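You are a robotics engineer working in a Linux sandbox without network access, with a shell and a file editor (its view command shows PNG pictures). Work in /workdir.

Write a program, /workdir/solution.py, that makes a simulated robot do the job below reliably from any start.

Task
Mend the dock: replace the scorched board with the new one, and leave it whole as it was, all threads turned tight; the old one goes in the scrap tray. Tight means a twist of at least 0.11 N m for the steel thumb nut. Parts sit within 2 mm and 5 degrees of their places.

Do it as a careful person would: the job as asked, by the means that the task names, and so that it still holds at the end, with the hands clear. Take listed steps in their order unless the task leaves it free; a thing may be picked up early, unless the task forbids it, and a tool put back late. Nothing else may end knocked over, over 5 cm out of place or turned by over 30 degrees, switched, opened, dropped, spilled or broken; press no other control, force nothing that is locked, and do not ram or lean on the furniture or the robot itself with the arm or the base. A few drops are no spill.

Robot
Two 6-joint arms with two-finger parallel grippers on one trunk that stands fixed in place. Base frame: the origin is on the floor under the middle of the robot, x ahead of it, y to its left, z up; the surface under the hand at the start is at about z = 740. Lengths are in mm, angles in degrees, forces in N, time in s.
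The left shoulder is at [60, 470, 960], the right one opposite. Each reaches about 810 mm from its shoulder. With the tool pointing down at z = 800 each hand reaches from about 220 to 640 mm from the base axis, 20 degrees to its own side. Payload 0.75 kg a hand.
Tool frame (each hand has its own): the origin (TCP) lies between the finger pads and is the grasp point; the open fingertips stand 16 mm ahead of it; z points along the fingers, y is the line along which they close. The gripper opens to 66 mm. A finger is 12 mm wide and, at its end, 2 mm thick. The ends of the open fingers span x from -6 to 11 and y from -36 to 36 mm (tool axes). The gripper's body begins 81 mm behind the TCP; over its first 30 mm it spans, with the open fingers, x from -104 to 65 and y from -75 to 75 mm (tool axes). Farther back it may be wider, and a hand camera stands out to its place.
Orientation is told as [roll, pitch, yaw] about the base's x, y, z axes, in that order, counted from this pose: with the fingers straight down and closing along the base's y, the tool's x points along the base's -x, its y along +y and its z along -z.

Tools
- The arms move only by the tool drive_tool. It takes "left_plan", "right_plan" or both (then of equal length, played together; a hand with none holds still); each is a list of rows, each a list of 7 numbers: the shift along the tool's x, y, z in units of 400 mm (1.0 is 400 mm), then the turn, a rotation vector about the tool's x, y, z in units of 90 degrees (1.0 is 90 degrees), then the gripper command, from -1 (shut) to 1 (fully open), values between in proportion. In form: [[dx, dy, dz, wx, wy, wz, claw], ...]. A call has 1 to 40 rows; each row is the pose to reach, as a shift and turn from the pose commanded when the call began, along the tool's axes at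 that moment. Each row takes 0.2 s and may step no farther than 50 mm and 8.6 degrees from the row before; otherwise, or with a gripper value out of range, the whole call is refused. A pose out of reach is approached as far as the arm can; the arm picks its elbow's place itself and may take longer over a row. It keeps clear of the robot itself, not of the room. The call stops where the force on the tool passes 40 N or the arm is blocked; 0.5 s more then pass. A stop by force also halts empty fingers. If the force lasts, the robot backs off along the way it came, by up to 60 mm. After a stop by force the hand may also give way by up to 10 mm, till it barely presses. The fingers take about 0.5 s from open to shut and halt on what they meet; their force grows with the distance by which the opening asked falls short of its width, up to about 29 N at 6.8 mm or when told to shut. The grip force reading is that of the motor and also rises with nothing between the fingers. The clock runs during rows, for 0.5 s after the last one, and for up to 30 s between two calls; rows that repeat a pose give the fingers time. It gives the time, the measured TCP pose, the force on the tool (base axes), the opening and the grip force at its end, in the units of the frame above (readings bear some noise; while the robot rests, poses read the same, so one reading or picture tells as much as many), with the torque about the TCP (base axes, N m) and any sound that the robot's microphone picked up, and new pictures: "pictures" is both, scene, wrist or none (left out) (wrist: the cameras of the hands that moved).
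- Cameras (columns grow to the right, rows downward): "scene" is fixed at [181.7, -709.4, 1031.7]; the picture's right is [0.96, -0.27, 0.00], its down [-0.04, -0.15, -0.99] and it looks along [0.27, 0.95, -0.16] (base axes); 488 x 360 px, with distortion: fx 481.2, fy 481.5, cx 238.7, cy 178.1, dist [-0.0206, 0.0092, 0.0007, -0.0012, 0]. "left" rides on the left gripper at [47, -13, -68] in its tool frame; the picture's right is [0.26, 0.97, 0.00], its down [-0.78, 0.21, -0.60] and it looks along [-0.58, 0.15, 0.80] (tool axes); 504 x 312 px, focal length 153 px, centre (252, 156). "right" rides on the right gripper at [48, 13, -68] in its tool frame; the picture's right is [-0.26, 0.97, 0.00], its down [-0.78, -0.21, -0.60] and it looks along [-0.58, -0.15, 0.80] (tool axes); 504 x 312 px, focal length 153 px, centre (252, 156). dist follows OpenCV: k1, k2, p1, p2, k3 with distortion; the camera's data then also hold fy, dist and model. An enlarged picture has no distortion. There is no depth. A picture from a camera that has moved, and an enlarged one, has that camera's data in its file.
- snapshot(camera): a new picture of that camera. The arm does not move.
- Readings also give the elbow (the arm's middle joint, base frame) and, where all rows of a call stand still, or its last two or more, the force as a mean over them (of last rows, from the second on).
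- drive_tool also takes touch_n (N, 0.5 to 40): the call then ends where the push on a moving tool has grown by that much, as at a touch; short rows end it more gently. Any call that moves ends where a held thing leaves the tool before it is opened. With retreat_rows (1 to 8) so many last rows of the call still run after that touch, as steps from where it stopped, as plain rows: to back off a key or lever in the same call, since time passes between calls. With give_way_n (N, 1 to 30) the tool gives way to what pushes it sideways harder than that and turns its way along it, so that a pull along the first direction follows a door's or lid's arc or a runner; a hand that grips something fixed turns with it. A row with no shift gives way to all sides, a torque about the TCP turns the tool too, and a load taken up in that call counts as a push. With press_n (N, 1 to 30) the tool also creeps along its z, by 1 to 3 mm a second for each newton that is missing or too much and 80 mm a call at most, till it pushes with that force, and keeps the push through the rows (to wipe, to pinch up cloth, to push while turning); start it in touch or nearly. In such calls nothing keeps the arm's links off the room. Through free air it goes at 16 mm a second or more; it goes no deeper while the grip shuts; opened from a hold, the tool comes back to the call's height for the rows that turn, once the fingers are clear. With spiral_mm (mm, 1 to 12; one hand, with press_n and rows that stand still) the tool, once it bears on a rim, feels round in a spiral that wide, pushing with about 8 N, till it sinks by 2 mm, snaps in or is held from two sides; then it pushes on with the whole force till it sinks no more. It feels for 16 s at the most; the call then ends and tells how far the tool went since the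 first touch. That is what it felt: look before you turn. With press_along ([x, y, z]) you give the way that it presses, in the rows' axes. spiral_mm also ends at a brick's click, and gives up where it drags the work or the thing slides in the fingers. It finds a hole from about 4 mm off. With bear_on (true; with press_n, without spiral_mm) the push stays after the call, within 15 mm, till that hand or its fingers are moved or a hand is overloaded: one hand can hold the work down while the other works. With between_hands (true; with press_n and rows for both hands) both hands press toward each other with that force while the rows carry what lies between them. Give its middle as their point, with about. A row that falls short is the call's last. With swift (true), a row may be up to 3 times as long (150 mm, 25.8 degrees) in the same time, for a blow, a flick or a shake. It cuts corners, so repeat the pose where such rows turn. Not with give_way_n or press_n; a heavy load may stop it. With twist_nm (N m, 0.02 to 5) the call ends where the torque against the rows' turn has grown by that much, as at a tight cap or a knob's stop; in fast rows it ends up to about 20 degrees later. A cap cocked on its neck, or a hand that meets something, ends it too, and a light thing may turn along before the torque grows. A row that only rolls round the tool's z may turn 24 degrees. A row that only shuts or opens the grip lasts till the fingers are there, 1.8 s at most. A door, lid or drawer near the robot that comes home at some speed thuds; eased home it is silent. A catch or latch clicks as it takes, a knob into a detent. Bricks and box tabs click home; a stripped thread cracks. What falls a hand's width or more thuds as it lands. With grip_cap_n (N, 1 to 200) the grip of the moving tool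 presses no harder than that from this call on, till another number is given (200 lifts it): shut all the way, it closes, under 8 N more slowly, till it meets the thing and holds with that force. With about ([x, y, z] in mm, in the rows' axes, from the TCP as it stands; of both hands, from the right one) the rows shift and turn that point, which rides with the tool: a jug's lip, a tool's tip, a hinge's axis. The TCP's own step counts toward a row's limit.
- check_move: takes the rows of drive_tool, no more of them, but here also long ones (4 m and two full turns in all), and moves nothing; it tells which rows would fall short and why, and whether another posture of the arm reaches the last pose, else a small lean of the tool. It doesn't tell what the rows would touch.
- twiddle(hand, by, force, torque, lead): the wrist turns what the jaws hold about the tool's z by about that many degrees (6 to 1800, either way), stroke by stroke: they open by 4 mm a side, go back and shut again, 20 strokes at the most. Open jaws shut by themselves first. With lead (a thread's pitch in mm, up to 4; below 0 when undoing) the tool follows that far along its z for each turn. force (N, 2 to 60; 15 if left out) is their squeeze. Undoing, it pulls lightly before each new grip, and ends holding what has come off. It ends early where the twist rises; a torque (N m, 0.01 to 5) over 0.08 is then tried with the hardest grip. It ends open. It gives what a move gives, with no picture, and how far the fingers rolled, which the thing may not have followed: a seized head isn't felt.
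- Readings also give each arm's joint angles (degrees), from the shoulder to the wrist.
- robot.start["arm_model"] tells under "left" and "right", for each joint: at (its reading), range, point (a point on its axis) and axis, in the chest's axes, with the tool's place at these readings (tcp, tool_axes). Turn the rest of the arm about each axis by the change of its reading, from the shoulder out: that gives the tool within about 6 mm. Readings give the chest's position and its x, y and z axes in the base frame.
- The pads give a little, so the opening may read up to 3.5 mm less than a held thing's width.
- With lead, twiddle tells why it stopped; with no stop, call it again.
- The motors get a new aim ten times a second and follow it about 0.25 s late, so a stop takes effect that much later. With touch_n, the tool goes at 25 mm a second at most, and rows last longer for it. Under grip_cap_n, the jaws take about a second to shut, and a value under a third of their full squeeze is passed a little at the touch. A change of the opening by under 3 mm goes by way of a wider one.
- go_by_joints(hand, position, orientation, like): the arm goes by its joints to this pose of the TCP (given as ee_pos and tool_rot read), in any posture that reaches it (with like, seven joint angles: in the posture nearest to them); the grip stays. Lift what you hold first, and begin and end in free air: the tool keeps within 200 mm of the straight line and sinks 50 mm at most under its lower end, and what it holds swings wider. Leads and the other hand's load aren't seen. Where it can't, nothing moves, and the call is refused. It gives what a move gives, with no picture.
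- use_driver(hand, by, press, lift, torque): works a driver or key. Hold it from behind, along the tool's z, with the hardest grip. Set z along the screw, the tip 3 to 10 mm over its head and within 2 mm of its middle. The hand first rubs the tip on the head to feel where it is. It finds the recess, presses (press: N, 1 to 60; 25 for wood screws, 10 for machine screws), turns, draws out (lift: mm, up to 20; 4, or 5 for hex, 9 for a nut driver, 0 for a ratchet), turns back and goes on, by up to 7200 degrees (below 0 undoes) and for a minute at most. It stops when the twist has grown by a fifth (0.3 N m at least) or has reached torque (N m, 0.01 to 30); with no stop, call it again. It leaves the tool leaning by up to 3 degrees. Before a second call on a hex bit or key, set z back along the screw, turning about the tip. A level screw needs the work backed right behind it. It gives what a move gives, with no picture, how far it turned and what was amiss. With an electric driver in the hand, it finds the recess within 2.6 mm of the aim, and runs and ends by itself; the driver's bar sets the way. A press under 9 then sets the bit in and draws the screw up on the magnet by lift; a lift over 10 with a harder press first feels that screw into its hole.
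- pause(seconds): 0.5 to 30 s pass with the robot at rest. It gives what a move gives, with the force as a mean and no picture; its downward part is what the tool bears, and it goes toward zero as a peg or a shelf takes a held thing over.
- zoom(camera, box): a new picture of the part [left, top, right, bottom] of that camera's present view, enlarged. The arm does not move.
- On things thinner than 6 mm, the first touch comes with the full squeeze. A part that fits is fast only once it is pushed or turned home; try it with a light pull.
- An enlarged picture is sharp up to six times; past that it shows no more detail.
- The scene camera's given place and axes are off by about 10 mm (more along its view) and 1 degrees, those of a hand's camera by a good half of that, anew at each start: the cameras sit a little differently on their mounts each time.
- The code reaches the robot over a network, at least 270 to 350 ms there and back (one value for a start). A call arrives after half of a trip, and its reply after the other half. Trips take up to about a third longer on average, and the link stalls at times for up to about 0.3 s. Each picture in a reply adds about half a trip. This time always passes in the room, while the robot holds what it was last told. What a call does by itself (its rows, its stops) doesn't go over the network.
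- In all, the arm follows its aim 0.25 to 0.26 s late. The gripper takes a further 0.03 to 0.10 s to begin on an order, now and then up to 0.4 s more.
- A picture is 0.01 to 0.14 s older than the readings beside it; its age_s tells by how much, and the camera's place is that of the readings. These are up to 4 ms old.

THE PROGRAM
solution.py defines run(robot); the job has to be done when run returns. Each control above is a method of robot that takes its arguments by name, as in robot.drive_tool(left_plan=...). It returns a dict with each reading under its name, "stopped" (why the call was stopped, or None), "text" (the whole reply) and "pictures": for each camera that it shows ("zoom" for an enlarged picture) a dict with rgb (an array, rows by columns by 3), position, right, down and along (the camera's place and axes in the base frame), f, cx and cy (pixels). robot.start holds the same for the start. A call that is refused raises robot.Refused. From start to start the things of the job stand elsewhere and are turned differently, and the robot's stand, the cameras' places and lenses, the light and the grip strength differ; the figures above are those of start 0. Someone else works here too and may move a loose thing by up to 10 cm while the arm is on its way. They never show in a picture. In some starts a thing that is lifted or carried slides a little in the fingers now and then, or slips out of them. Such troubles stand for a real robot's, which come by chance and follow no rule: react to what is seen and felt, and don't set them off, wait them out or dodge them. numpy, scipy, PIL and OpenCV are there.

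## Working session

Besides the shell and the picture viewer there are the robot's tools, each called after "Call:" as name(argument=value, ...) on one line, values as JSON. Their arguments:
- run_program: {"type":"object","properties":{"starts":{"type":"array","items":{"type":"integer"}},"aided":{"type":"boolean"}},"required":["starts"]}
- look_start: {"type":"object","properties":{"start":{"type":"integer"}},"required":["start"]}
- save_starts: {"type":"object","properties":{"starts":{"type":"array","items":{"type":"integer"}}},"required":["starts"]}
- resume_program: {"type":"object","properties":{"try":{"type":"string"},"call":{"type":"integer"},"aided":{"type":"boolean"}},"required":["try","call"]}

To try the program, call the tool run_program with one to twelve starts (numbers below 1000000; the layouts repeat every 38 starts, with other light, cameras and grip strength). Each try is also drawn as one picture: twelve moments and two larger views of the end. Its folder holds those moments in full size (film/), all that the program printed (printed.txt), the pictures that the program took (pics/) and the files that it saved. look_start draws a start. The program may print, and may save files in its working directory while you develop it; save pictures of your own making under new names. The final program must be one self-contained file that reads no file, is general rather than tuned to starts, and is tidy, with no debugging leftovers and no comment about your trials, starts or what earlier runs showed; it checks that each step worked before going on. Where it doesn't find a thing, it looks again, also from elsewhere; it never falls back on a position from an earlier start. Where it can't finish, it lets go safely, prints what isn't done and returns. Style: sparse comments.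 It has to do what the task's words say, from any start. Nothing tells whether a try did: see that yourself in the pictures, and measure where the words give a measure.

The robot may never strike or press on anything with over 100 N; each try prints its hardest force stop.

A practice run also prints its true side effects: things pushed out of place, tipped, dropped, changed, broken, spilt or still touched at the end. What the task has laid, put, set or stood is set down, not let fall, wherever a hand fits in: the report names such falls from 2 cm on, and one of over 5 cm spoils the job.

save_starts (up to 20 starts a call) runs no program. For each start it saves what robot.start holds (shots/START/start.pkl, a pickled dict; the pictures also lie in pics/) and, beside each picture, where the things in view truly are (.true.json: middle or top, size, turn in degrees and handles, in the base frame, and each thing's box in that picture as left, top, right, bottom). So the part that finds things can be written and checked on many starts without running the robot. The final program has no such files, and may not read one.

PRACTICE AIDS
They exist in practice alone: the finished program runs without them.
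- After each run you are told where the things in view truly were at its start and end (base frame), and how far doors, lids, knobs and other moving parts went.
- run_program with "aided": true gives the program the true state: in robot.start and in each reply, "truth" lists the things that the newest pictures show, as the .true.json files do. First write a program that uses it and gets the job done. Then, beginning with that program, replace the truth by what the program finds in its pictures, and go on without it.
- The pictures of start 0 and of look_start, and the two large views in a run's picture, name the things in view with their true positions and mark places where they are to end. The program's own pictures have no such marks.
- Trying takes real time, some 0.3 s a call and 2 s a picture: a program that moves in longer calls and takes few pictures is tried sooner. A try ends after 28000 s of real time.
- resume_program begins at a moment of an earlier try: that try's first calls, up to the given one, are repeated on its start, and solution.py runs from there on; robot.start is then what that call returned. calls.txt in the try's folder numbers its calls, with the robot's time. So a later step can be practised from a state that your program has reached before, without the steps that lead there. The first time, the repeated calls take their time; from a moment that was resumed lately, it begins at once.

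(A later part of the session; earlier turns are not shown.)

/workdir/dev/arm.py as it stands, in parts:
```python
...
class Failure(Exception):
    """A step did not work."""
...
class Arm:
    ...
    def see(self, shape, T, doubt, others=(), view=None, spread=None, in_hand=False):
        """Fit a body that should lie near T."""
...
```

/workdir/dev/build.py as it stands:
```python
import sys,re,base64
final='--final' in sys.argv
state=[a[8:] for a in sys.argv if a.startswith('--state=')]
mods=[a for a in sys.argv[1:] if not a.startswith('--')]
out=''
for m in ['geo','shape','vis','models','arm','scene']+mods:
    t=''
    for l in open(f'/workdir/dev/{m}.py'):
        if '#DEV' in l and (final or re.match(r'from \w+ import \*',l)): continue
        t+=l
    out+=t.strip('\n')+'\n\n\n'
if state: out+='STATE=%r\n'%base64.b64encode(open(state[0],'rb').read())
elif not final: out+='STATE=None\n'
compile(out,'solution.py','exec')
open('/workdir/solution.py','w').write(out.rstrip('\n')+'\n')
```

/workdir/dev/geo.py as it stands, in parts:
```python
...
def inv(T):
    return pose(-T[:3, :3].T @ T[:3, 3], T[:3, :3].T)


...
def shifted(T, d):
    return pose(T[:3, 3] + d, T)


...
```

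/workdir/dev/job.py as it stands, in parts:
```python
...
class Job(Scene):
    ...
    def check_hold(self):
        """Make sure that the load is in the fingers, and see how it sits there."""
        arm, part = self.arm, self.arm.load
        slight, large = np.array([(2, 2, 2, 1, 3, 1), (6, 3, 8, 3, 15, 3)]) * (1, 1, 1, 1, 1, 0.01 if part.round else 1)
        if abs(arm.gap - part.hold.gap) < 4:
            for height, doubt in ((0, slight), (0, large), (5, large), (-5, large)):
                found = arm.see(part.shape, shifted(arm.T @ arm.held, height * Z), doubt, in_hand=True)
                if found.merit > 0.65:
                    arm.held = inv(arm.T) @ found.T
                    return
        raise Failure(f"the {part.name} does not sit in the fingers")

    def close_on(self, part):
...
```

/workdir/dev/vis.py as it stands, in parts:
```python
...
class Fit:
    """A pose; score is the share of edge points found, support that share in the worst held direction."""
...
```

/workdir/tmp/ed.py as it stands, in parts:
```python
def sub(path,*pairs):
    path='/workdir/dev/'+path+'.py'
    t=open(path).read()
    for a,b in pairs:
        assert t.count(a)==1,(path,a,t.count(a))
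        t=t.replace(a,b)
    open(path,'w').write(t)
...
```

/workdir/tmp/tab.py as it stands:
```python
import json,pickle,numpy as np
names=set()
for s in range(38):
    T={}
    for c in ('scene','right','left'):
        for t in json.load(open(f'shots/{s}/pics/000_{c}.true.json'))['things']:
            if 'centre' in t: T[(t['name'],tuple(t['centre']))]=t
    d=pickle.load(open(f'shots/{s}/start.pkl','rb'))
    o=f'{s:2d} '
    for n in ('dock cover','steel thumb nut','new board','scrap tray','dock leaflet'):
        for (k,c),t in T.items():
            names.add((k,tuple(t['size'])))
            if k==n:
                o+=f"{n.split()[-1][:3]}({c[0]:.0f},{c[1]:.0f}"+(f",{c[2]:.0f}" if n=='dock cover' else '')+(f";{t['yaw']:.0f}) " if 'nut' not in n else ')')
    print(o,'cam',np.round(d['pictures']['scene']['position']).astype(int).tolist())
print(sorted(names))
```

```bash
cd /workdir/dev; cat scene.py models.py
```

```text
from arm import *  #DEV
# ---------------------------------------------------------------- where things are

TABLE_TOP, CARRY = 740.0, 808.0
ROUGH, FINE = np.array([12, 12, 6, 1.5, 1.5, 5]), np.array([4, 4, 2, 0.4, 0.4, 1.5])
CELL = 4.0
CELLS = np.stack(np.meshgrid(np.arange(150, 750, CELL), np.arange(-400, 460, CELL), TABLE_TOP, indexing="ij"), -1)[:, :, 0]


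class Moved(Failure):
    """A part has been found away from its known place."""


class Hopeless(Failure):
    """Trying again would not help."""


class Part:
    """size is length, width and height; outline the height at which its colour shows."""

    def __init__(self, name, shape, colour, size, outline, seat=None, hold=None):
        self.name, self.shape, self.colour, self.size, self.outline = name, shape, colour, size, outline
        self.seat, self.hold, self.fitted, self.T = seat, hold, seat is not None, None
        self.round = size[0] == size[1]

    def area(self, T, margin=0.0, z=None):
        x, y = ((s / 2 + margin) * np.linspace(-1, 1, 7) for s in self.size[:2])
        return apply(T, [(a, b, self.outline if z is None else z) for a in x for b in y])

    def covers(self, T, points, margin=0.0):
        return (np.abs(apply(inv(T), points)[..., :2]) < np.divide(self.size[:2], 2) + margin).all(-1)


class Scene:
    """What the cameras of the hands have found out; one arm at a time is over the table."""

    def __init__(self, robot):
        self.arms, self.arm = [Arm(robot, "right"), Arm(robot, "left")], None
        self.base = Part("dock base", BASE, None, (130, 56, STUD_TOP), 0, np.eye(4))
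        self.cover = Part("cover", COVER, TEAL, (130, 56, 33), 22, np.eye(4), COVER_HOLD)
        self.old = Part("scorched board", OLD_BOARD, GREEN, (82, 42, 15), 1.6, pose(BOARD_SEAT * Z), BOARD_HOLD)
        self.new = Part("new board", NEW_BOARD, GREEN, (82, 42, 15), 1.6, pose(BOARD_SEAT * Z), BOARD_HOLD)
        self.tray = Part("scrap tray", TRAY, RED, (125, 85, 20), 15)
        self.nuts = [Part("thumb nut", NUT, None, (15, 15, NUT_HEIGHT), 5, pose((x, 0, COVER_TOP)), NUT_HOLD) for x in STUDS]
        self.parts = [self.base, self.cover, self.old, self.new, self.tray, *self.nuts]
        self.new.fitted = False
        self.free = np.zeros(CELLS.shape[:2], bool)

    @property
    def face(self):
        return self.cover if self.cover.fitted else self.base

    def put_dock(self, T):
        for part in self.parts:
            if part.fitted:
                part.T = T @ part.seat

    def resting(self, but=None):
        return [p for p in self.parts if p.T is not None and p is not but and p is not self.arm.load]

    def around(self, part, T=None):
        T = part.T if T is None else T
        unseen = [p for p in (self.old, self.new) if p.fitted and self.cover.fitted]
        return [(p.shape, p.T) for p in self.resting(part) if p not in unseen and norm((p.T - T)[:3, 3]) < 130
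                and not (p is self.tray and p.covers(p.T, T[:3, 3]))]

    def park(self, arm):
        if arm.adrift:
            arm.anchor()
        arm.lag[:] = 0
        arm.move(pose((280, arm.side * 400, 980), DOWN), 70, 66)

    def use(self, arm):
        if self.arm not in (None, arm):
            self.rise()
            self.park(self.arm)
        self.arm = arm

    def aloft(self, T):
        """This pose of the hand, raised till the fingers and what they hold clear everything."""
        low = apply(T, TIP * Z)[2] - 8
        if self.arm.load:
            low = self.arm.load.area(T @ self.arm.held, z=0)[:, 2].min()
        return shifted(T, max(0.0, CARRY - low) * Z)

    def rise(self):
        arm = self.arm
        top = self.aloft(arm.goal)
        climb = (top - arm.goal)[2, 3]
        if climb > 4:
            arm.follow([(shifted(arm.goal, min(climb / 2, 20) * Z), 4), (top, 8)])
        if arm.adrift:
            arm.anchor()

    def travel(self, T, opening=None):
        self.rise()
        self.arm.lag[:] = 0
        self.arm.move(self.aloft(T), 20 if self.arm.load else 40, opening)

    def recall(self, part):
        """Take up the correction that the arm last had at this part."""
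        known = self.arm.corrections
        self.arm.adopt(*known[part if part in known and not part.fitted else self.base])

    def look(self, part, doubt, least=0.62):
        """Find a part near its known place, and take the hand's height and slant from it."""
        arm = self.arm
        if part.round or part is self.tray:
            doubt = doubt * (1, 1, 0.3, 0.03, 0.03, 0.01 if part.round else 1)
        shape = FITTED_COVER if part is self.cover and part.fitted else part.shape
        found = arm.see(shape, part.T, doubt, self.around(part))
        if found.merit < least or tilt_of(inv(part.T) @ found.T) > 2 + 2 * doubt[3]:
            return False
        rest = flat(*found.T[:2, 3], part.T[2, 3], yaw_of(found.T @ inv(part.T))) @ pose(R=part.T)
        hand = rest @ inv(found.T) @ arm.T
        back = (arm.T - hand)[:3, 3] * (1, 1, 0)
        arm.correct(shifted(hand, back))
        part.T = shifted(rest, back)
        if part is self.face:
            self.put_dock(part.T)
        arm.corrections[self.base if part is self.face else part] = arm.offset, arm.skew
        return True

    def sight(self, part, *doubts):
        """Look at a part; where it has gone from its place, find it and give up the present step."""
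        if any(self.look(part, doubt) for doubt in doubts):
            return
        if part is self.base:
            raise Failure(f"the {part.name} could not be made out")
        self.find(part)
        raise Moved(f"the {part.name} was not where it had been")

    def visit(self, part, near, opening=None):
        """Look at a part from beside this pose of the hand."""
        self.rise()
        self.recall(part)
        near = self.aloft(near)
        near[2, 3] = max(near[2, 3], part.T[2, 3] + part.outline + 0.6 * part.size[0])
        self.travel(self.arm.vantage(part.area(part.T, 10), near, opening), opening)
        self.sight(part, ROUGH, 2 * ROUGH)

    def identify(self, part, starts, doubt, view):
        """The best fit of a part from any of these poses; yellow tape tells the new board from the old."""
        best = Fit(None)
        for T in starts:
            found = self.arm.see(part.shape, T, doubt, (), view, np.multiply(doubt, (4, 4, 4, 1.7, 1.7, 2)))
            red, green, blue = sample(view.rgb, view.project(apply(found.T, ring(-4, 4, -6, 6, 15)))[None])[0].mean(0)
            yellow = green - blue > 0.3 * red + 3
            if found.merit > best.merit and (part.colour != GREEN or yellow == (part is self.new)):
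                best = found
        return best

    def spot(self, part, view, fallen=False):
        """Pick a part out of a wide view; a fallen one may lie aslant on something else."""
        z, least = (TABLE_TOP + DOCK_HEIGHT, 0.8) if part.fitted else (TABLE_TOP, 0.8 if part.hold else 0.7)
        best = Fit(None)
        for middle, length, width, yaw in view.patches(part.colour, z + part.outline):
            near = min(norm(middle - arm.shoulder[:2]) for arm in self.arms) < (690 if part.fitted else 800)
            near = near if part.T is None else norm(middle - part.T[:2, 3]) < 180
            if not (near and 0.7 < length / part.size[0] < 1.5 and 0.6 < width / part.size[1] < 1.9):
                continue
            close = self.arm.shoot(part.area(flat(*middle, z, yaw), 22), 4)
            starts = flat(*middle, z, yaw + np.array((0, 180) if part.hold else (0,)))
            found = self.identify(part, starts, (10, 10, 10, 3, 3, 10), close)
            if fallen and found.merit < 0.88:
                nearer = unit(close.cam[:3, 3] - starts[0, :3, 3])
                starts = [shifted(T, k * nearer) @ pose(R=rot(tilt)) for T in starts for k in (14, 36)
                          for tilt in (0 * X, 20 * X, -20 * X, 16 * Y, -16 * Y)]
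                found = max(found, self.identify(part, starts, (10, 10, 12, 11, 9, 10), close), key=lambda f: f.merit)
            if found.merit > best.merit and (fallen or tilt_of(found.T) < 10):
                best = found
        if best.merit < least:
            return False
        if part.colour == GREEN and self.tray.T is not None:
            z += TRAY_FLOOR * self.tray.covers(self.tray.T, best.T[:3, 3], -15)
        aslant, raised = fallen and tilt_of(best.T) > 3.5, fallen and best.T[2, 3] > z + 5
        part.T = best.T if aslant else flat(*best.T[:2, 3], best.T[2, 3] if raised else z, yaw_of(best.T))
        if part.fitted:
            self.put_dock(part.T)
        return True

    def spot_nut(self, nut):
        """Look for a nut round its known place: on the table, in the tray or on the cover."""
        arm, cover = self.arm, self.cover
        view = arm.shoot(circle(*nut.T[:2, 3], 110, TABLE_TOP))
        twin = next(other for other in self.nuts if other is not nut)
        for z in (TABLE_TOP, cover.T[2, 3] + COVER_TOP):
            for _, top in view.rings(nut.T[:2, 3], z + NUT_HEIGHT, NUT_RADII):
                if norm((top - twin.T[:3, 3])[:2]) < 14 or cover.covers(cover.T, top) != (z > TABLE_TOP):
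                    continue
                T = flat(*top[:2], z + TRAY_FLOOR * self.tray.covers(self.tray.T, top))
                found = arm.see(NUT, T, (5, 5, 5, 0.1, 0.1, 0.01), self.around(nut, T))
                if found.merit > 0.72:
                    on_dock = self.base.covers(self.base.T, top, (36, 14))
                    nut.T = flat(*found.T[:2, 3], (found.T if on_dock else T)[2, 3])
                    return True
        return False

    def overviews(self, arm, more=False):
        self.use(arm)
        places = [(430, 130, 0, 14), (290, 130, 0, 0)]
        if more:
            places += [(380, 280, -80, 0), (380, 120, -80, 10), (240, 250, 0, 0), (480, 250, 0, 22)]
        for x, y, yaw, lean in places:
            self.travel(flat(x, arm.side * y, 1020, arm.side * yaw) @ pose(R=rot(-lean * Y) @ DOWN), 66)
            yield arm.shoot()

    def over(self, T, height):
        """A pose of the hand above this place, leaning as far as its reach demands."""
        lean = np.clip((norm((T[:3, 3] - self.arm.shoulder)[:2]) - 520) / 5, 0, 28)
        return flat(*T[:3, 3], self.arm.bearing(T)) @ pose(height * Z, rot(-lean * Y) @ DOWN)

    def vantages_near(self, T):
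        yield self.rise()
        for shift in (0 * X, 60 * Y, -60 * Y, 60 * X, -60 * X):
            side = shifted(T, shift)
            yield self.travel(self.arm.vantage(circle(*side[:2, 3], 70, TABLE_TOP), self.over(side, 140)))

    def find(self, part):
        """Look for a part round its last known place, and then from high above."""
        if part.T is not None:
            for _ in self.vantages_near(part.T):
                if self.spot_nut(part) if part.round else self.spot(part, self.arm.shoot(), part.hold is not None):
                    part.fitted = self.is_seated(part)
                    self.arm.corrections[part] = self.arm.offset, self.arm.skew
                    return self.put_dock(self.base.T)
        if self.arm.load:
            raise Failure(f"the {part.name} is not in sight")
        for arm in () if part.round else sorted(self.arms, key=lambda a: a is not self.arm):
            if any(self.spot(part, view) for view in self.overviews(arm, more=True)):
                return
        raise Hopeless(f"the {part.name} is nowhere to be seen")

    def is_seated(self, part):
        if part.seat is None:
            return False
        off = inv(self.base.T @ part.seat) @ part.T
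        return bool(norm(off[:2, 3]) < 7 and (part.round or off[2, 3] < 3.5 and norm(rotvec(off)) < 3.5))

    def register(self, arm):
        """Correct an arm's readings at the dock, so that both arms agree on its place."""
        cover, known = self.cover, self.base.T if any(a.corrections for a in self.arms) else None
        self.travel(arm.vantage(cover.area(cover.T, 25), self.over(cover.T, 200), 66), 66)
        self.spot(cover, arm.shoot())
        self.sight(cover, np.array([12, 12, 25, 6, 6, 6]), np.array([35, 35, 25, 6, 6, 6]))
        near, looks = arm.vantage(cover.area(cover.T, 10), self.over(cover.T, 115)), []
        for T in (shifted(near, 70 * arm.side * Y), near):
            self.travel(T)
            self.sight(cover, ROUGH, 2 * ROUGH)
            looks.append([complex(*arm.T[:2, 3]), complex(*cover.T[:2, 3])])
        # The cover seems to move with the hand as far as the hand's heading is misread.
        went, drift = np.diff(looks, axis=0)[0]
        heading = turned(np.eye(4), np.angle(went / (went - drift), deg=True) * Z, arm.T[:3, 3])
        dock = heading @ cover.T if known is None else pose(known[:3, 3], heading @ cover.T)
        arm.correct(dock @ inv(cover.T) @ arm.T)
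        arm.corrections[self.base] = arm.offset, arm.skew
        self.put_dock(dock)
        print("    registered skew", rotvec(arm.skew), "offset", arm.offset, dock[:3, 3], yaw_of(dock))  #DEV

    def table_in(self, view, seed):
        """The cells that this view shows as bare table, of one piece with the seed."""
        pixels = view.project(CELLS)
        column, row = np.rint(np.clip(pixels, 0, view.size - 1)).astype(int).transpose(2, 0, 1)
        area = view.plain_areas()[row, column] * view.inside(pixels)
        for _ in range(2):
            votes = np.bincount(area[seed], minlength=2)[1:]
            table = (area == votes.argmax() + 1) & (votes.max() > 30)
            area = cv2.connectedComponents(cv2.morphologyEx(table.astype(np.uint8), cv2.MORPH_OPEN, np.ones((5, 5))))[1]
        return table

    def survey(self):
        for arm in self.arms[::-1]:
            self.park(arm)
        for arm in self.arms:
            self.use(arm)
            for y in (240, 120, 0):
                self.travel(pose((340, arm.side * y, 860), DOWN))
                if arm.calibrate():
                    break
            if self.cover.T is None:
                self.find(self.cover)
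                self.use(arm)
            self.register(arm)
            for view in self.overviews(arm):
                self.free |= self.table_in(view, self.free | self.base.covers(self.base.T, CELLS, 60))
                for part in (self.tray, self.new):
                    if part.T is None or part.T[1, 3] * arm.side > 0:
                        self.spot(part, view)
        for part in (self.tray, self.new):
            if part.T is None:
                self.find(part)
            self.use(min(self.arms, key=lambda arm: norm(part.T[:3, 3] - arm.shoulder)))
            with suppress(Moved):
                self.visit(part, self.over(part.T, 120))

    def spots(self, part):
        """Poses for a part on bare table, and how little each is to be liked."""
        free = self.free.copy()
        for other in self.resting(part):
            free &= ~other.covers(other.T, CELLS, (38, 16) if other is self.base else 5)
        room = cv2.distanceTransform(np.pad(free, 1).astype(np.uint8), cv2.DIST_L2, 5)[1:-1, 1:-1] * CELL
        cells = CELLS[::4, ::4][room[::4, ::4] > 25]
        poses = flat(*cells.T[:, :, None], np.arange(0, 1 if part.round else 360, 30)).reshape(-1, 4, 4)
        spine = np.linspace(-0.5, 0.5, 3) * (part.size[0] - part.size[1])
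        probes = poses[:, None, :2, 3] + spine[:, None] * poses[:, None, :2, 0]
        index = np.clip(np.rint((probes - CELLS[0, 0, :2]) / CELL).astype(int), 0, np.subtract(room.shape, 1))
        margin = room[index[..., 0], index[..., 1]].min(1) - max(0.7 * part.size[1], 20)
        away = (poses - self.base.T)[:, :2, 3]
        cost = 2 * ramp(margin, 40, 10) + norm(away) / 400 + 3 * ramp(away[:, 0], 0, 80)
        return poses[margin > 10], cost[margin > 10]
from vis import *  #DEV
# ---------------------------------------------------------------- the parts, measured in their own frames

TIP, PAD_X = 16.0, 3.8
STUDS, STUD_TOP, PIN_TOP = (50.0, -55.0), 36.3, 12.7
DOCK_HEIGHT, COVER_TOP, BOARD_SEAT, TRAY_FLOOR = 12.0, 27.0, 5.0, 4.0
NUT_HEIGHT, NUT_RADII, THREAD, PITCH = 10.5, (7.5, 2.7), 4.8, 0.8


def fingers(gap):
    def section(z, side, extra=0.0):
        h = TIP - z
        r = ring(PAD_X - 4.97 - 0.3606 * h, PAD_X + 4.97 + 0.1185 * h,
                 gap / 2 - 0.1 + 0.1 * h, gap / 2 + 1.61 + 0.4503 * h + extra, z)
        r[2:, 0] += (0.074 * h, -0.074 * h)
        return r * (1, side, 1)

    solids = []
    for side in (-1, 1):
        knuckle = ring(-26, 27, gap / 2 + 4, gap / 2 + 42, -40) * (1, side, 1)
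        solids += [(BLACK, section(-22, side), section(TIP, side), "outline"),
                   (HIDDEN, section(-40, side, 2), section(-22, side), "none"),
                   (HIDDEN, knuckle - 18 * Z, knuckle, "none")]
    return Shape(solids)


def cover_solids():
    solids = [(TEAL, ring(-64.9, 64.9, -27.95, 27.95, 0.8), ring(-64.9, 64.9, -27.8, 27.8, COVER_TOP), "rim")]
    for k in (-1, 1):
        solids += [box(BLACK, -2.5, 4.05 + k * 10.5, 70, 3, 27, 32.9), box(BLACK, -2.5 + k * 33.5, 4.05, 3, 24, 27, 32.9)]
    return solids + [box(YELLOW, 6 * k - 11.5, 4.05, 2.6, 7.5, 27, 28.3) for k in range(4)]


def stud_solids(x):
    return [cylinder(STEEL, x, 0, 2.5, 24, STUD_TOP - 1), cylinder(STEEL, x, 0, 2.5, STUD_TOP - 1, STUD_TOP, 1.52)]


def base_solids():
    solids = [box(TABLE, 0, 0, 129.8, 55.8, -7, 0, 1.2, "rim"), box(GREY, 0, 0, 154, 82, -12, -7, 2.5, "none")]
    for x in STUDS:
        solids += [cylinder(STEEL, x, 0, 2.95, 0, 24)] + stud_solids(x)
    for x in (-35, 35):
        solids += [cylinder(STEEL, x, 15, 1.9, 5, 10), cylinder(STEEL, x, 15, 1.9, 10, PIN_TOP, 0.8)]
    return solids


def board_solids(scorched):
    solids = [box(GREEN, 0, 0, 82, 42, 0, 1.6, 0.8), box(BLACK, 0, 0, 21.9, 13.8, 1.6, 14.8)]
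    for x in (-35, 35):
        solids += [cylinder(YELLOW, x, 15, 3.67, 1.6, 1.62, edges="rim"), cylinder(STEEL, x, 15, 2.35, 1.6, 1.64, edges="rim")]
    for y in (0, -12):
        solids += [cylinder(BLUE, -24, y, 4.5, 1.6, 12.3, edges="none"), cylinder(STEEL, -24, y, 3.85, 12.3, 12.4, edges="rim")]
    if scorched:
        return solids + [box(BLACK, 0, 0, 12.6, 19.7, 1.6, 15.2), box(BLACK, 24, -1, 34, 26, 1.6, 1.61, 4, "none")]
    return solids + [box(YELLOW, 0, 0, 12.6, 19.7, 1.6, 15.2), box(BLACK, 25, -3, 9.9, 9.9, 1.6, 3.9)]


NUT = Shape([cylinder(STEEL, 0, 0, NUT_RADII[0], 0, NUT_HEIGHT, edges="rim"),
             cylinder(STEEL, 0, 0, NUT_RADII[1], NUT_HEIGHT, NUT_HEIGHT + 0.02, edges="rim")])
STUD = Shape(stud_solids(0))
COVER = Shape(cover_solids() + [cylinder(BLACK, x, 0, 3.16, 27, 27.02, edges="rim") for x in STUDS])
FITTED_COVER = Shape(cover_solids() + [cylinder(HIDDEN, x, 0, 9, 27, 44, edges="none") for x in STUDS])
BASE = Shape(base_solids())
NEW_BOARD, OLD_BOARD = Shape(board_solids(False)), Shape(board_solids(True))
TRAY = Shape([(RED, ring(-59.5, 59.5, -39.5, 39.5, 1, 4), ring(-62.5, 62.5, -42.6, 42.6, 18, 4), "outline")])

# The fingertips' height on a part, the pads' offset, the opening round it and on it, the height over
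# its seat at which it meets its pins or studs, and its holes for them.
Hold = namedtuple("Hold", "height offset opening gap entry holes")
BOARD_HOLD = Hold(4.5, PAD_X, 32, 18.9, PIN_TOP - BOARD_SEAT, [(-35, 15, 0), (35, 15, 0)])
COVER_HOLD = Hold(14.0, PAD_X, 66, 54.9, STUD_TOP - 24, [(x, 0, 24) for x in STUDS])
NUT_HOLD = Hold(3.5, 2.0, 26, 13.5, STUD_TOP - COVER_TOP - THREAD, [(0, 0, 0)])
```

```bash
cd /workdir/dev; cat geo.py shape.py vis.py devlib.py devrun.py; cat ../tmp/o.sh ../tmp/c.sh ../tmp/ed.py
```

```text
from collections import namedtuple
from contextlib import suppress

import cv2
import numpy as np
from scipy.ndimage import gaussian_filter1d
from scipy.signal import fftconvolve
from scipy.spatial.transform import Rotation

# ---------------------------------------------------------------- poses (4 x 4, mm and degrees)

X, Y, Z = np.eye(3)
DOWN = np.diag([-1.0, 1.0, -1.0])


def rot(vector):
    return Rotation.from_rotvec(np.asarray(vector, float), degrees=True).as_matrix()


def rotvec(R):
    return Rotation.from_matrix(R[:3, :3]).as_rotvec(degrees=True)


def pose(p=(0, 0, 0), R=None):
    T = np.eye(4)
    T[:3, 3] = p
    if R is not None:
        T[:3, :3] = R[:3, :3]
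    return T


def inv(T):
    return pose(-T[:3, :3].T @ T[:3, 3], T[:3, :3].T)


def apply(T, points):
    return np.asarray(points, float) @ T[:3, :3].T + T[:3, 3]


def shifted(T, d):
    return pose(T[:3, 3] + d, T)


def turned(T, vector, about):
    R = rot(vector)
    return pose(about - R @ about, R) @ T


def yaw_of(T):
    return np.degrees(np.arctan2(T[..., 1, 0] - T[..., 0, 1], T[..., 0, 0] + T[..., 1, 1]))


def tilt_of(T):
    return np.degrees(np.arccos(np.clip(T[2, 2], -1, 1)))


def flat(x, y, z, yaw=0.0):
    x, y, z, yaw = np.broadcast_arrays(x, y, z, np.radians(yaw))
    c, s, nil = np.cos(yaw), np.sin(yaw), 0 * yaw
    rows = [c, -s, nil, x, s, c, nil, y, nil, nil, nil + 1, z, nil, nil, nil, nil + 1]
    return np.stack(rows, axis=-1).reshape(*yaw.shape, 4, 4)


def norm(v):
    return np.linalg.norm(v, axis=-1)


def unit(v):
    return v / np.maximum(norm(v), 1e-9)[..., None]


def wrap(angle, period=360.0):
    return (angle + period / 2) % period - period / 2


def ramp(v, low, high):
    return np.clip((v - low) / (high - low), 0, 1)

from geo import *  #DEV
# ---------------------------------------------------------------- shapes made of convex solids

TEAL, GREEN, YELLOW, RED, BLUE, BLACK, STEEL, GREY, TABLE, HIDDEN = range(10)
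HUES = {TEAL: (184, 22), GREEN: (135, 26), YELLOW: (45, 18), RED: (0, 16), BLUE: (225, 24)}


def ring(x0, x1, y0, y1, z, cut=0.0):
    if not cut:
        return np.array([(x0, y0, z), (x1, y0, z), (x1, y1, z), (x0, y1, z)], float)
    return np.array([(x0 + cut, y0, z), (x1 - cut, y0, z), (x1, y0 + cut, z), (x1, y1 - cut, z),
                     (x1 - cut, y1, z), (x0 + cut, y1, z), (x0, y1 - cut, z), (x0, y0 + cut, z)], float)


def circle(x, y, r, z, n=20):
    a = np.arange(n) * 2 * np.pi / n
    r = r * (1 + (np.pi / n) ** 2 / 3)
    return np.c_[x + r * np.cos(a), y + r * np.sin(a), np.full(n, float(z))]


def box(colour, x, y, length, width, z0, z1, cut=0.0, edges="outline"):
    span = (x - length / 2, x + length / 2, y - width / 2, y + width / 2)
    return colour, ring(*span, z0, cut), ring(*span, z1, cut), edges


def cylinder(colour, x, y, r, z0, z1, r_top=None, edges="outline", n=20):
    return colour, circle(x, y, r, z0, n), circle(x, y, r_top or r, z1, n), edges


class Shape:
    """Solids (colour, lower ring, upper ring, edges); edges is outline, rim, both, all or none."""

    def __init__(self, solids):
        planes, self.first, ends, faces, owner, kind = [], [], [], [], [], []
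        for k, (_, low, high, edges) in enumerate(solids):
            n, f = len(low), len(planes)
            middle = (low.mean(0) + high.mean(0)) / 2
            after = np.roll(np.arange(n), -1)
            normals = np.vstack([np.cross(low, low[after]).sum(0), np.cross(high, high[after]).sum(0),
                                 np.cross(high[after] - low, high - low[after])])
            points = np.vstack([low.mean(0), high.mean(0), (low + high + low[after] + high[after]) / 4])
            normals = unit(normals) * np.sign(((points - middle) * normals).sum(1))[:, None]
            planes += list(np.c_[normals, (normals * points).sum(1)])
            self.first.append(f)
            outline = edges in ("outline", "both", "all")
            for i, j in enumerate(after):
                ends += [(low[i], low[j]), (high[i], high[j]), (low[j], high[j])]
                faces += [(f, f + 2 + i), (f + 1, f + 2 + i), (f + 2 + i, f + 2 + j)]
                kind += [(outline, edges == "all"), (outline, edges in ("rim", "both", "all")), (outline, edges == "all")]
                owner += [k] * 3
        self.planes, self.ends, self.faces = np.array(planes), np.array(ends), np.array(faces)
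        self.owner, self.kind = np.array(owner), np.array(kind)
        self.colours = np.array([s[0] for s in solids])
        self.tops = np.array([s[2].mean(0) for s in solids])
        self.hulls = [np.vstack(s[1:3]) for s in solids]
        self.points = self.ends[self.kind.any(1)].reshape(-1, 3) if self.kind.any() else self.hulls[0]
        self.middle = (self.points.min(0) + self.points.max(0)) / 2

    def cast(self, eye, rays):
        """Distance and number of the first solid that each ray meets."""
        slope = (rays @ self.planes[:, :3].T).astype(np.float32)
        slope[slope == 0] = 1e-9
        t = (self.planes[:, 3] - self.planes[:, :3] @ eye).astype(np.float32) / slope
        enter = np.maximum.reduceat(np.where(slope < 0, t, 0), self.first, axis=1)
        leave = np.minimum.reduceat(np.where(slope > 0, t, np.inf), self.first, axis=1)
        enter[enter >= leave] = np.inf
        return enter.min(1), enter.argmin(1)

    def contour(self, eye, spacing):
        """Edge number and place along it for points on the edges that show from eye."""
        front = (self.planes[:, :3] @ eye > self.planes[:, 3])[self.faces]
        shown = np.flatnonzero(self.kind[:, 0] & (front[:, 0] != front[:, 1]) | self.kind[:, 1] & front[:, 0])
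        size = norm(unit(self.ends[shown, 0] - eye) - unit(self.ends[shown, 1] - eye)) + 1e-9
        total = np.cumsum(size)
        at = np.arange(spacing / 2, total[-1] if len(total) else 0, spacing)
        k = np.searchsorted(total, at)
        return shown[k], 1 - (total[k] - at) / size[k]

    def at(self, edge, t):
        return self.ends[edge, 0] + (self.ends[edge, 1] - self.ends[edge, 0]) * t[:, None]

from shape import *  #DEV
# ---------------------------------------------------------------- pictures and fitting shapes to them


def camera_pose(picture):
    axes = np.c_[picture["right"], picture["down"], picture["along"]]
    return pose(picture["position"], Rotation.from_matrix(axes).as_matrix())


def white_of(rgb):
    pixels = cv2.blur(rgb, (5, 5))[::4, ::4].reshape(-1, 3).astype(float)
    top, low = pixels.max(1), pixels.min(1)
    plain = (top - low < 0.3 * top) & (top < 250)
    if plain.sum() < 50:
        return np.full(3, 170.0)
    return np.median(pixels[plain & (top >= np.percentile(top[plain], 75))], axis=0)


class View:
    """A picture; cam is the camera's pose in the frame that the bodies are given in."""

    def __init__(self, picture, cam, tint=None, shrink=1):
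        self.cam, self.f, self.gain = cam, picture["f"] / shrink, shrink
        self.centre = np.array([picture["cx"], picture["cy"]]) / shrink - 0.5
        self.size = np.array(picture["rgb"].shape[1::-1]) // shrink
        white = white_of(picture["rgb"])
        self.tint = white / white.mean() if tint is None else tint
        self.rgb = cv2.resize((picture["rgb"] / self.tint).astype(np.float32), None, fx=1 / shrink, fy=1 / shrink,
                              interpolation=cv2.INTER_AREA)
        self.level = max(white.mean(), 60.0)
        smooth = cv2.GaussianBlur(self.rgb, (0, 0), 0.7)
        hue, saturation, value = cv2.split(cv2.cvtColor(smooth, cv2.COLOR_RGB2HSV))
        vivid = ramp(saturation * value / (value + 12), 0.09, 0.3)
        self.colour = [(vivid * ramp(np.abs(wrap(hue - h)), 1.4 * w, 0.7 * w)).astype(np.float32)
                       for h, w in HUES.values()]
        self.light = np.log(smooth.mean(2) + 8)
        self.warmth = np.log((smooth[..., 0] + 25) / (smooth[..., 2] + 25))

    def project(self, points):
        c = (np.asarray(points, float) - self.cam[:3, 3]) @ self.cam[:3, :3]
        return self.centre + self.f * c[..., :2] / np.maximum(c[..., 2:], 1.0)

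    def rays(self, pixels):
        d = (np.asarray(pixels, float) - self.centre) / self.f
        return unit(np.concatenate([d, np.ones_like(d[..., :1])], axis=-1)) @ self.cam[:3, :3].T

    def on_plane(self, pixels, z):
        rays = self.rays(pixels)
        return self.cam[:3, 3] + rays * (z - self.cam[2, 3]) / np.minimum(rays[..., 2:], -0.05)

    def inside(self, pixels, margin=0):
        return ((pixels >= margin) & (pixels <= self.size - 1 - margin)).all(-1)

    def cast(self, bodies, pixels):
        """Distance, colour, body and solid that the models show at these pixels."""
        rays = self.rays(pixels)
        depth, colour = np.full(len(rays), np.inf), np.full(len(rays), TABLE)
        body, solid = np.full(len(rays), -1), np.full(len(rays), -1)
        for b, (shape, T) in enumerate(bodies):
            d, k = shape.cast(apply(inv(T), self.cam[:3, 3]), rays @ T[:3, :3])
            near = d < depth
            depth[near], colour[near], body[near], solid[near] = d[near], shape.colours[k[near]], b, k[near]
        return depth, colour, body, solid

    def patches(self, colour, z):
        """Middle, length, width and direction of each patch of a colour, taken to lie at this height."""
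        mask = cv2.morphologyEx((self.colour[colour] > 0.4).astype(np.uint8), cv2.MORPH_CLOSE, np.ones((5, 5)))
        for outline in cv2.findContours(mask, cv2.RETR_EXTERNAL, cv2.CHAIN_APPROX_NONE)[0]:
            if cv2.contourArea(outline) > 40:
                middle, size, yaw = cv2.minAreaRect(self.on_plane(outline[:, 0], z)[:, :2].astype(np.float32))
                yield np.array(middle), max(size), min(size), yaw + 90 * (size[1] > size[0])

    def rings(self, middle, z, radii):
        """Strength and place of the clearest few sets of circles with these radii, near middle and at this height."""
        steps = 0.7 * np.arange(-190, 191)
        grid = np.stack(np.meshgrid(middle[0] + steps, middle[1] + steps, z), axis=-1)[:, :, 0]
        down, across = np.gradient(cv2.GaussianBlur(sample(self.light, self.project(grid)), (0, 0), 0.8))
        slope, spoke = (across + 1j * down) ** 2, steps[176:-176] + 1j * steps[176:-176, None]
        slope /= np.abs(slope) + 1e-4
        weight = sum(np.exp(-(np.abs(spoke) - r) ** 2 / 0.5) / np.sqrt(r) for r in radii)
        score = fftconvolve(slope, weight / weight.sum() * np.exp(-2j * np.angle(spoke)), "same").real
        peaks = (score == cv2.dilate(score, np.ones((21, 21)))) & (score > 0.25)
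        return sorted(zip(score[peaks], grid[peaks]), key=lambda peak: -peak[0])[:4]

    def against_teal(self, body, point):
        """Where this point of a steel body lies, by the outline round it on a teal ground, and the likeness."""
        pixel = self.project(point)
        reach = int(4 * self.f / norm(point - self.cam[:3, 3]))
        window = np.mgrid[-reach:reach + 1, -reach:reach + 1].T
        outline = np.isfinite(self.cast([body], pixel + window.reshape(-1, 2))[0]).reshape(window.shape[:2])
        likeness = cv2.matchTemplate(self.warmth, outline.astype(np.float32), cv2.TM_CCOEFF_NORMED)
        _, best, _, corner = cv2.minMaxLoc(likeness)
        return self.on_plane(np.add(corner, reach), point[2]), best

    def plain_areas(self):
        """A number for each connected area that is light and has neither colour nor edges; 0 elsewhere."""
        light = cv2.GaussianBlur(self.light, (0, 0), 1.0)
        plain = (np.hypot(*np.gradient(light)) < 0.025) & (np.max(self.colour, axis=0) < 0.4)
        plain &= light > np.log(0.3 * self.level + 8)
        return cv2.connectedComponents(cv2.erode(plain.astype(np.uint8), np.ones((3, 3))), connectivity=4)[1]


def sample(image, pixels):
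    pixels = pixels.astype(np.float32)
    return cv2.remap(image, pixels[..., 0], pixels[..., 1], cv2.INTER_LINEAR, borderMode=cv2.BORDER_REPLICATE)


class Edges:
    """The visible edge points of a body in a view, with the colours to expect on their two sides."""

    def __init__(self, view, shape, T, others, spacing=4.0):
        self.view = view
        eye = apply(inv(T), view.cam[:3, 3])
        edge, t = shape.contour(eye, spacing / view.f)
        pixel = view.project(apply(T, shape.at(edge, t)))
        keep = view.inside(pixel, 4)
        edge, t, pixel = edge[keep], t[keep], pixel[keep]
        points = shape.at(edge, t)
        along = unit(view.project(apply(T, shape.at(edge, t + 0.01))) - pixel)
        normal = np.c_[-along[:, 1], along[:, 0]]
        n = len(edge)
        offsets = np.array([-2.5, -0.7, 0.7, 2.5])[:, None, None] * normal
        found = view.cast([(shape, T)] + others, (pixel + offsets).reshape(-1, 2))
        depth, colour, body, solid = (a.reshape(4, n) for a in found)
        own = (body == 0) & (solid == shape.owner[edge])
        covered = ~own & (depth < norm(points - eye) - 1.5 - 3 * norm(points - eye) / view.f)
        same = (colour[1] == colour[2]) & ~(own[1] & own[2]) & (colour[1] != STEEL)
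        keep = (own[1] | own[2]) & ~covered[1:3].any(0) & ~(covered & (body > 0)).any(0)
        keep &= ~same & (colour != HIDDEN).all(0)
        self.edge, self.t, self.points = edge[keep], t[keep], points[keep]
        self.pixel, self.normal = pixel[keep], normal[keep]
        self.sides = np.where(colour[1] == colour[2], colour[::3], colour[1:3])[:, keep]
        top = view.project(apply(T, shape.tops[shape.owner[self.edge]]))
        self.inward = np.sign(((top - self.pixel) * self.normal).sum(1))
        self.weight = np.where((self.sides == TEAL).all(0), 0.25, 1.0)

    def strength(self, reach):
        """How well each place across each edge point suits it, and the picture's gradient there."""
        view = self.view
        steps = np.arange(-reach - 2, reach + 3)
        line = self.pixel[:, None] + self.normal[:, None] * steps[None, :, None]
        along = (self.normal[:, ::-1] * (1.3, -1.3))[:, None]

        def read(image, rows=slice(None)):
            return sum(sample(image, line[rows] + k * along[rows]) for k in (-1, 0, 1)) / 3

        rgb = read(view.rgb)
        gradient = norm(gaussian_filter1d(rgb, 0.8, axis=1, order=1))[:, 2:-2]
        contrast = view.gain * gradient / (rgb.mean(2)[:, 2:-2] + 30)
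        a, b = self.sides
        match = np.zeros_like(gradient)
        for c, image in enumerate(view.colour):
            rows = np.flatnonzero((a == c) != (b == c))
            if len(rows):
                m = read(image, rows)
                step = (m[:, :-4] - m[:, 4:]) * np.where(a[rows] == c, 1, -1)[:, None]
                match[rows] = np.maximum(match[rows], ramp(step, 0.05, 0.6))
        light, warmth = read(view.light), read(view.warmth)
        step, hue_step = (view.gain * (v[:, 4:] - v[:, :-4]) for v in (light, warmth))
        plain = (a >= BLACK) & (b >= BLACK)
        either = plain & ((a == STEEL) | (b == STEEL))
        match[plain] = ramp(step * np.sign(b - a)[:, None], 0.03, 0.35)[plain]
        match[a == b] = ramp(step * self.inward[:, None] + 0.7 * np.abs(hue_step), 0.03, 0.25)[a == b]
        match = np.maximum(match, ramp(np.hypot(step, 0.7 * hue_step), 0.03, 0.25) * np.where(either, 1.0, 0.3)[:, None])
        return (match * contrast / (contrast + 0.04)).astype(np.float32), gradient

    def search(self, reach):
        """The offset of the best place across each edge point, and its quality."""
        score, g = self.strength(reach + 1)
        left, mid, right = g[:, :-2], g[:, 1:-1], g[:, 2:]
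        steps = np.arange(-reach, reach + 1)
        score = score[:, 1:-1] * (mid >= left) * (mid > right)
        k = (score * (1 - 0.4 * (steps / reach) ** 2)).argmax(1)
        rows = np.arange(len(k))
        left, mid, right = left[rows, k], mid[rows, k], right[rows, k]
        fine = np.clip(0.5 * (right - left) / np.maximum(2 * mid - left - right, 1e-6), -0.5, 0.5)
        return steps[k] + fine, score[rows, k]

    def across(self, T, pixels):
        return ((self.view.project(apply(T, self.points)) - pixels) * self.normal).sum(1)


class Fit:
    """A pose; score is the share of edge points found, support that share in the worst held direction."""

    def __init__(self, T, score=0.0, support=0.0):
        self.T, self.score, self.support = T, score, support
        self.matches = ()  #DEV

    @property
    def merit(self):
        return (2 * self.score + self.support) / 3


class Fitter:
    """Lays the edges of a body on those of some views; doubt is in mm and degrees along the body's axes."""

    def __init__(self, views, shapes, T, others, doubt, pivot=None):
        self.views, self.shapes, self.prior, self.others = views, shapes, T, list(others)
        self.doubt = np.asarray(doubt, float)
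        self.pivot = shapes[0].middle if pivot is None else np.asarray(pivot, float)

    def moved(self, T, d):
        return T @ pose(d[:3]) @ turned(np.eye(4), d[3:], self.pivot)

    def edges(self, T, spacing):
        found = [Edges(view, shape, T, self.others, spacing) for view, shape in zip(self.views, self.shapes)]
        return [e for e in found if len(e.pixel) >= 10]

    def slopes(self, T, edges):
        return np.stack([np.concatenate([e.across(self.moved(T, d * 0.01), e.pixel) for e in edges]) / 0.01
                         for d in np.eye(6)], axis=1)

    def guesses(self, T, doubt):
        """Distinct poses within the doubt that suit the pictures, best first."""
        edges = self.edges(T, 5.0)
        if not edges:
            return []
        J = (self.slopes(T, edges) * doubt).astype(np.float32)
        reach = int(np.clip(1.3 * np.percentile(norm(J), 80), 5, 110))
        strength = np.vstack([e.strength(reach)[0] * e.weight[:, None] for e in edges], dtype=np.float32)
        rng = np.random.default_rng(0)
        swarm, step = rng.uniform(-1, 1, (30, 80, 6)), 0.3
        for width in np.geomspace(max(1.0, reach / 7), 1.0, 6):
            table = gaussian_filter1d(cv2.dilate(strength, np.ones((1, 2 * int(width) + 1))), width, axis=1)
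            column = np.clip(np.rint(J @ swarm.reshape(-1, 6).T.astype(np.float32)).astype(int) + reach, 0, 2 * reach)
            total = np.take_along_axis(table, column, axis=1).mean(0).reshape(len(swarm), -1)
            total *= 1 - 0.02 * (swarm ** 2).sum(2)
            best = swarm[np.arange(len(swarm)), total.argmax(1)][np.argsort(-total.max(1))]
            swarm = best[:, None] + step * rng.normal(size=(len(best), 40, 6)) * np.linspace(0, 1, 40)[:, None] ** 0.3
            step *= 0.65
        kept = []
        for d in best:
            if all(np.percentile(np.abs(J @ (d - other)), 85) > 4 for other in kept):
                kept.append(d)
        return [self.moved(T, d * doubt) for d in kept]

    def refine(self, T, reaches, spread):
        pull = 1.0 / np.asarray(spread, float) ** 2
        for reach in reaches:
            edges = self.edges(T, 5.0 if reach > 2 else 3.0)
            if not edges:
                return Fit(T)
            offsets, qualities = zip(*(e.search(reach) for e in edges))
            targets = [e.pixel + e.normal * offset[:, None] for e, offset in zip(edges, offsets)]
            quality, r, J = np.concatenate(qualities), -np.concatenate(offsets), self.slopes(T, edges)
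            trust = np.concatenate([e.weight for e in edges])
            for width in (1.3, 0.9, 0.7, 0.6):
                weight = trust * quality * np.clip(1 - (r / (width * reach)) ** 2, 0, 1) ** 2 / reach ** 2
                away = inv(self.prior) @ T
                away = np.r_[apply(away, self.pivot) - self.pivot, rotvec(away)]
                normal = J.T @ (J * weight[:, None]) + np.diag(pull)
                T = self.moved(T, -np.linalg.solve(normal, J.T @ (weight * r) + pull * away))
                r = np.concatenate([e.across(T, target) for e, target in zip(edges, targets)])
        good = (np.abs(r) < 1.3) & (quality > 0.15)
        J = J[:, :2] * np.sqrt(trust)[:, None]
        held, whole = J[good].T @ J[good], J.T @ J + 1e-3 * np.eye(2)
        found = Fit(T, np.average(good, weights=trust), np.linalg.eigvals(np.linalg.solve(whole, held)).real.min())
        found.matches = list(zip(edges, targets, qualities))  #DEV
        return found

    def best(self, spread=None):
        best = Fit(self.prior)
        for start in (*self.guesses(self.prior, self.doubt)[:4], self.prior, None):
            for T in self.guesses(best.T, self.doubt / 2)[:4] if start is None else self.guesses(start, self.doubt / 3)[:1]:
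                found = self.refine(T, (6, 4, 3, 2), self.doubt if spread is None else spread)
                best = max(best, found, key=lambda f: f.merit)
                if best.merit > 0.95:
                    return best
        return best
from scene import *  #DEV
import pickle,base64
np.set_printoptions(precision=2,suppress=True,linewidth=200)
KEYS='offset skew goal opening lag command wanted way mount tint adrift reading held'.split()
TRUTH=[[]]
class Shim:
    def __init__(s,robot,start): s.robot,s.start=robot,start
    def __getattr__(s,k): return getattr(s.robot,k)
def log_call(self,control,arguments):
    r=self.reply
    LOG.append((control,self.name,{k:v for k,v in arguments.items() if "plan" not in k},{k:v for k,v in r.items() if k!="pictures"},self.T,self.goal,dict(wanted=self.wanted,command=self.command,way=self.way.copy(),lag=self.lag.copy(),reading=self.reading)))
    if r.get('truth'): TRUTH[0]=r['truth']
    extra=[l.replace('; the commanded pose is now the measured one','') for l in r["text"].split("\n") if not l.startswith(("left_","right_","chest","time")) and "joints allow" not in l]
    f=lambda v:'('+' '.join('%.1f'%x for x in v)+')'
    say(f"  [{len(LOG)}] {r['time']} {self.name[0]}",f(apply(self.T,TIP*Z)),"e"+f(-self.error()),f(rotvec(self.T@inv(self.goal))),"F"+f(self.get("contact_force")),"Tz",self.get("wrist_torque")[2],"q7",self.get("joint angles")[6],"gap",self.gap,*extra)
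def log_zoom(self,reply):
    if reply.get('truth'): TRUTH[0]=reply['truth']
    p=dict(reply['pictures']['zoom']); p['rgb']=cv2.imencode('.png',np.ascontiguousarray(p['rgb']))[1]
    LOG.append(("zoom",self.name,p,dict(mount=self.mount,gap=self.gap,tint=self.tint,truth=reply.get("truth"),reading=self.reading,fits=[]),self.T,self.goal))
_out=[]
def say(*a):
    if not _out: _out.append(open('trace.txt','w'))
    _print(*a,file=_out[0],flush=True)
_print=print
def print(*a):
    say(*a)
    if not str(a[0]).startswith('  '): _print(*a)
def restore(robot,cls):
    if not STATE: return cls(robot),0
    st=pickle.loads(base64.b64decode(STATE))
    j=cls(Shim(robot,st['start'])); LOG.extend([('old',)]*st['n'])
    for x,d in zip(j.arms,st['arms']): x.__dict__.update(d)
    for x,d in zip(j.parts,st['parts']): x.__dict__.update(d)
    for x in j.arms: x.corrections={j.parts[k]:v for k,v in x.corrections.items()}; x.load=x.load and j.parts[x.load]
    j.arm=j.arms[st['arm']]; j.free=st['free']; j.berth,j.stop=st.get('berth',(None,None))
    return j,st['step']+('berth' not in st)
def save(j,step):
    robot=j.arms[0].robot
    start={k:v for k,v in robot.start.items() if k!='pictures'}; start['pictures']={k:{**robot.start['pictures'][k],'rgb':np.zeros((312,504,3),np.uint8)} for k in ('left','right')}
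    pickle.dump(dict(n=len(LOG),step=step,start=start,arm=j.arms.index(j.arm),free=j.free,berth=(j.berth,j.stop),parts=[{k:getattr(p,k) for k in ('T','seat','fitted')} for p in j.parts],
        arms=[{**{k:getattr(x,k) for k in KEYS},'corrections':{j.parts.index(k):v for k,v in x.corrections.items()},'load':x.load and j.parts.index(x.load),'reply':{k:v for k,v in x.reply.items() if k!='pictures'}} for x in j.arms]),open(f'state_{len(LOG)}.pkl','wb')); say('STATE',len(LOG),step,j.arm.reply['time']); tr()
def dump(): pickle.dump(LOG,open('log.pkl','wb'))
def shape_name(s):
    return next((k for k,v in globals().items() if v is s),'?')
def note(arm,shape,T,doubt,others,spread,found):
    l=next(l for l in LOG[::-1] if l[0]=='zoom')
    l[3]['fits'].append(dict(shape=shape_name(shape),T=T,doubt=doubt,spread=spread,gain=found.matches[0][0].view.gain if found.matches else 1,others=[(shape_name(s),t) for s,t in others],found=found.T,score=found.score,support=found.support))
    f=lambda v:'('+' '.join('%.1f'%x for x in v)+')'
    say(f"    <{len(LOG)}> {shape_name(shape)} {found.score:.2f} {found.support:.2f} at",f(found.T[:3,3]),'%.1f tilt %.1f'%(yaw_of(found.T),tilt_of(found.T)),'moved',f((found.T-T)[:3,3]),f(rotvec(found.T@inv(T))))
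def tr():
    if TRUTH[0]: say('      TRUE',*['%s(%d %d %d;%d,%s)'%(t['name'].replace('dock ','')[:3],*t['centre'],t['yaw'],t.get('tilt')) for t in TRUTH[0] if 'centre' in t and any(n in t['name'] for n in ('nut','board','tray','base','cover'))])
def run(robot):
    job, done = restore(robot, Job)
    try:
        for name, step in job.steps()[done:]:
            job.done = done
            say("STEP", name)
            step()
            done += 1
            save(job, done)
    except Failure as failure:
        print("FAILED", name, failure)
    finally:
        dump()
    job.stand_clear()
    dump()
#!/bin/bash
# overview of runs
for r in "$@"; do echo "== $r"; grep "STATE\|gauge\|risen\|Trying\|rests at\|touch at\|drags\|FAILED" /workdir/runs/$r/trace.txt | sed 's/^ *//; s/\(\.[0-9][0-9]\)[0-9]*/\1/g; s/; the commanded pose is now the measured one//; s/\[0\. 0\. 0\.\]//; s/, /,/g; s/  */ /g' | cut -c1-110 | tr '\n' '|' | sed 's/STATE \([0-9]*\) \([0-9]*\) \([0-9.]*\)|/ S\1:\2 t\3\n/g'; echo; done
#!/bin/bash
# c.sh RUN from to  (call numbers)
awk -v a=$2 -v b=$3 '{ if (match($0,/^ *[\[<][0-9]+/)) { s=substr($0,RSTART,RLENGTH); gsub(/[^0-9]/,"",s); n=s+0 } if (n>=a && n<=b) print }' /workdir/runs/$1/trace.txt | sed 's/ ([-0-9. ]*) F/ F/; s/^ *//; s/scr([^)]*)//g; s/the torque grew by the amount asked/TWIST/; s/ (left hand)//; s/ (right hand)//' | cut -c1-${4:-150}
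def sub(path,*pairs):
    path='/workdir/dev/'+path+'.py'
    t=open(path).read()
    for a,b in pairs:
        assert t.count(a)==1,(path,a,t.count(a))
        t=t.replace(a,b)
    open(path,'w').write(t)
def method(path,name,text):
    """replace a whole def"""
    import re
    path='/workdir/dev/'+path+'.py'
    t=open(path).read()+'\n\n    def END'
    m=list(re.finditer(r'(?ms)^    def %s\(.*?(?=\n+(?:    def |    @|class |def |# -))'%name,t)); assert len(m)==1,(name,len(m))
    a,b=m[0].span()
    t=t[:a]+text.strip('\n')+t[b:] if text else t[:a].rstrip('\n')+t[b:]
    open(path,'w').write(t[:-len('\n\n    def END')])
```

```bash
cd /workdir/tmp; python3 - <<'E'
from ed import *
sub('job',('''        if abs(arm.gap - part.hold.gap) < 4:
            for height, doubt in ((0, slight), (0, large), (5, large), (-5, large)):
                found = arm.see(part.shape, shifted(arm.T @ arm.held, height * Z), doubt, in_hand=True)
                if found.merit > 0.65:
                    arm.held = inv(arm.T) @ found.T
                    return
        raise Failure(f"the {part.name} does not sit in the fingers")
''','''        best = Fit(None)
        for height, doubt in ((0, slight), (0, large), (5, large), (-5, large)):
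            if best.merit < 0.66 and abs(arm.gap - part.hold.gap) < 4:
                found = arm.see(part.shape, shifted(arm.T @ arm.held, height * Z), doubt, in_hand=True)
                best = max(best, found, key=lambda f: f.merit)
        if best.merit < 0.58:
            raise Failure(f"the {part.name} does not sit in the fingers")
        arm.held = inv(arm.T) @ best.T
'''))
E
cd ../dev; python3 build.py devlib job devrun; python3 ../tmp/tab.py | head -45
```

```text
Traceback (most recent call last):
  File "/workdir/dev/../tmp/tab.py", line 6, in <module>
    for t in json.load(open(f'shots/{s}/pics/000_{c}.true.json'))['things']:
                       ~~~~^^^^^^^^^^^^^^^^^^^^^^^^^^^^^^^^^^^^^
FileNotFoundError: [Errno 2] No such file or directory: 'shots/0/pics/000_scene.true.json'
```

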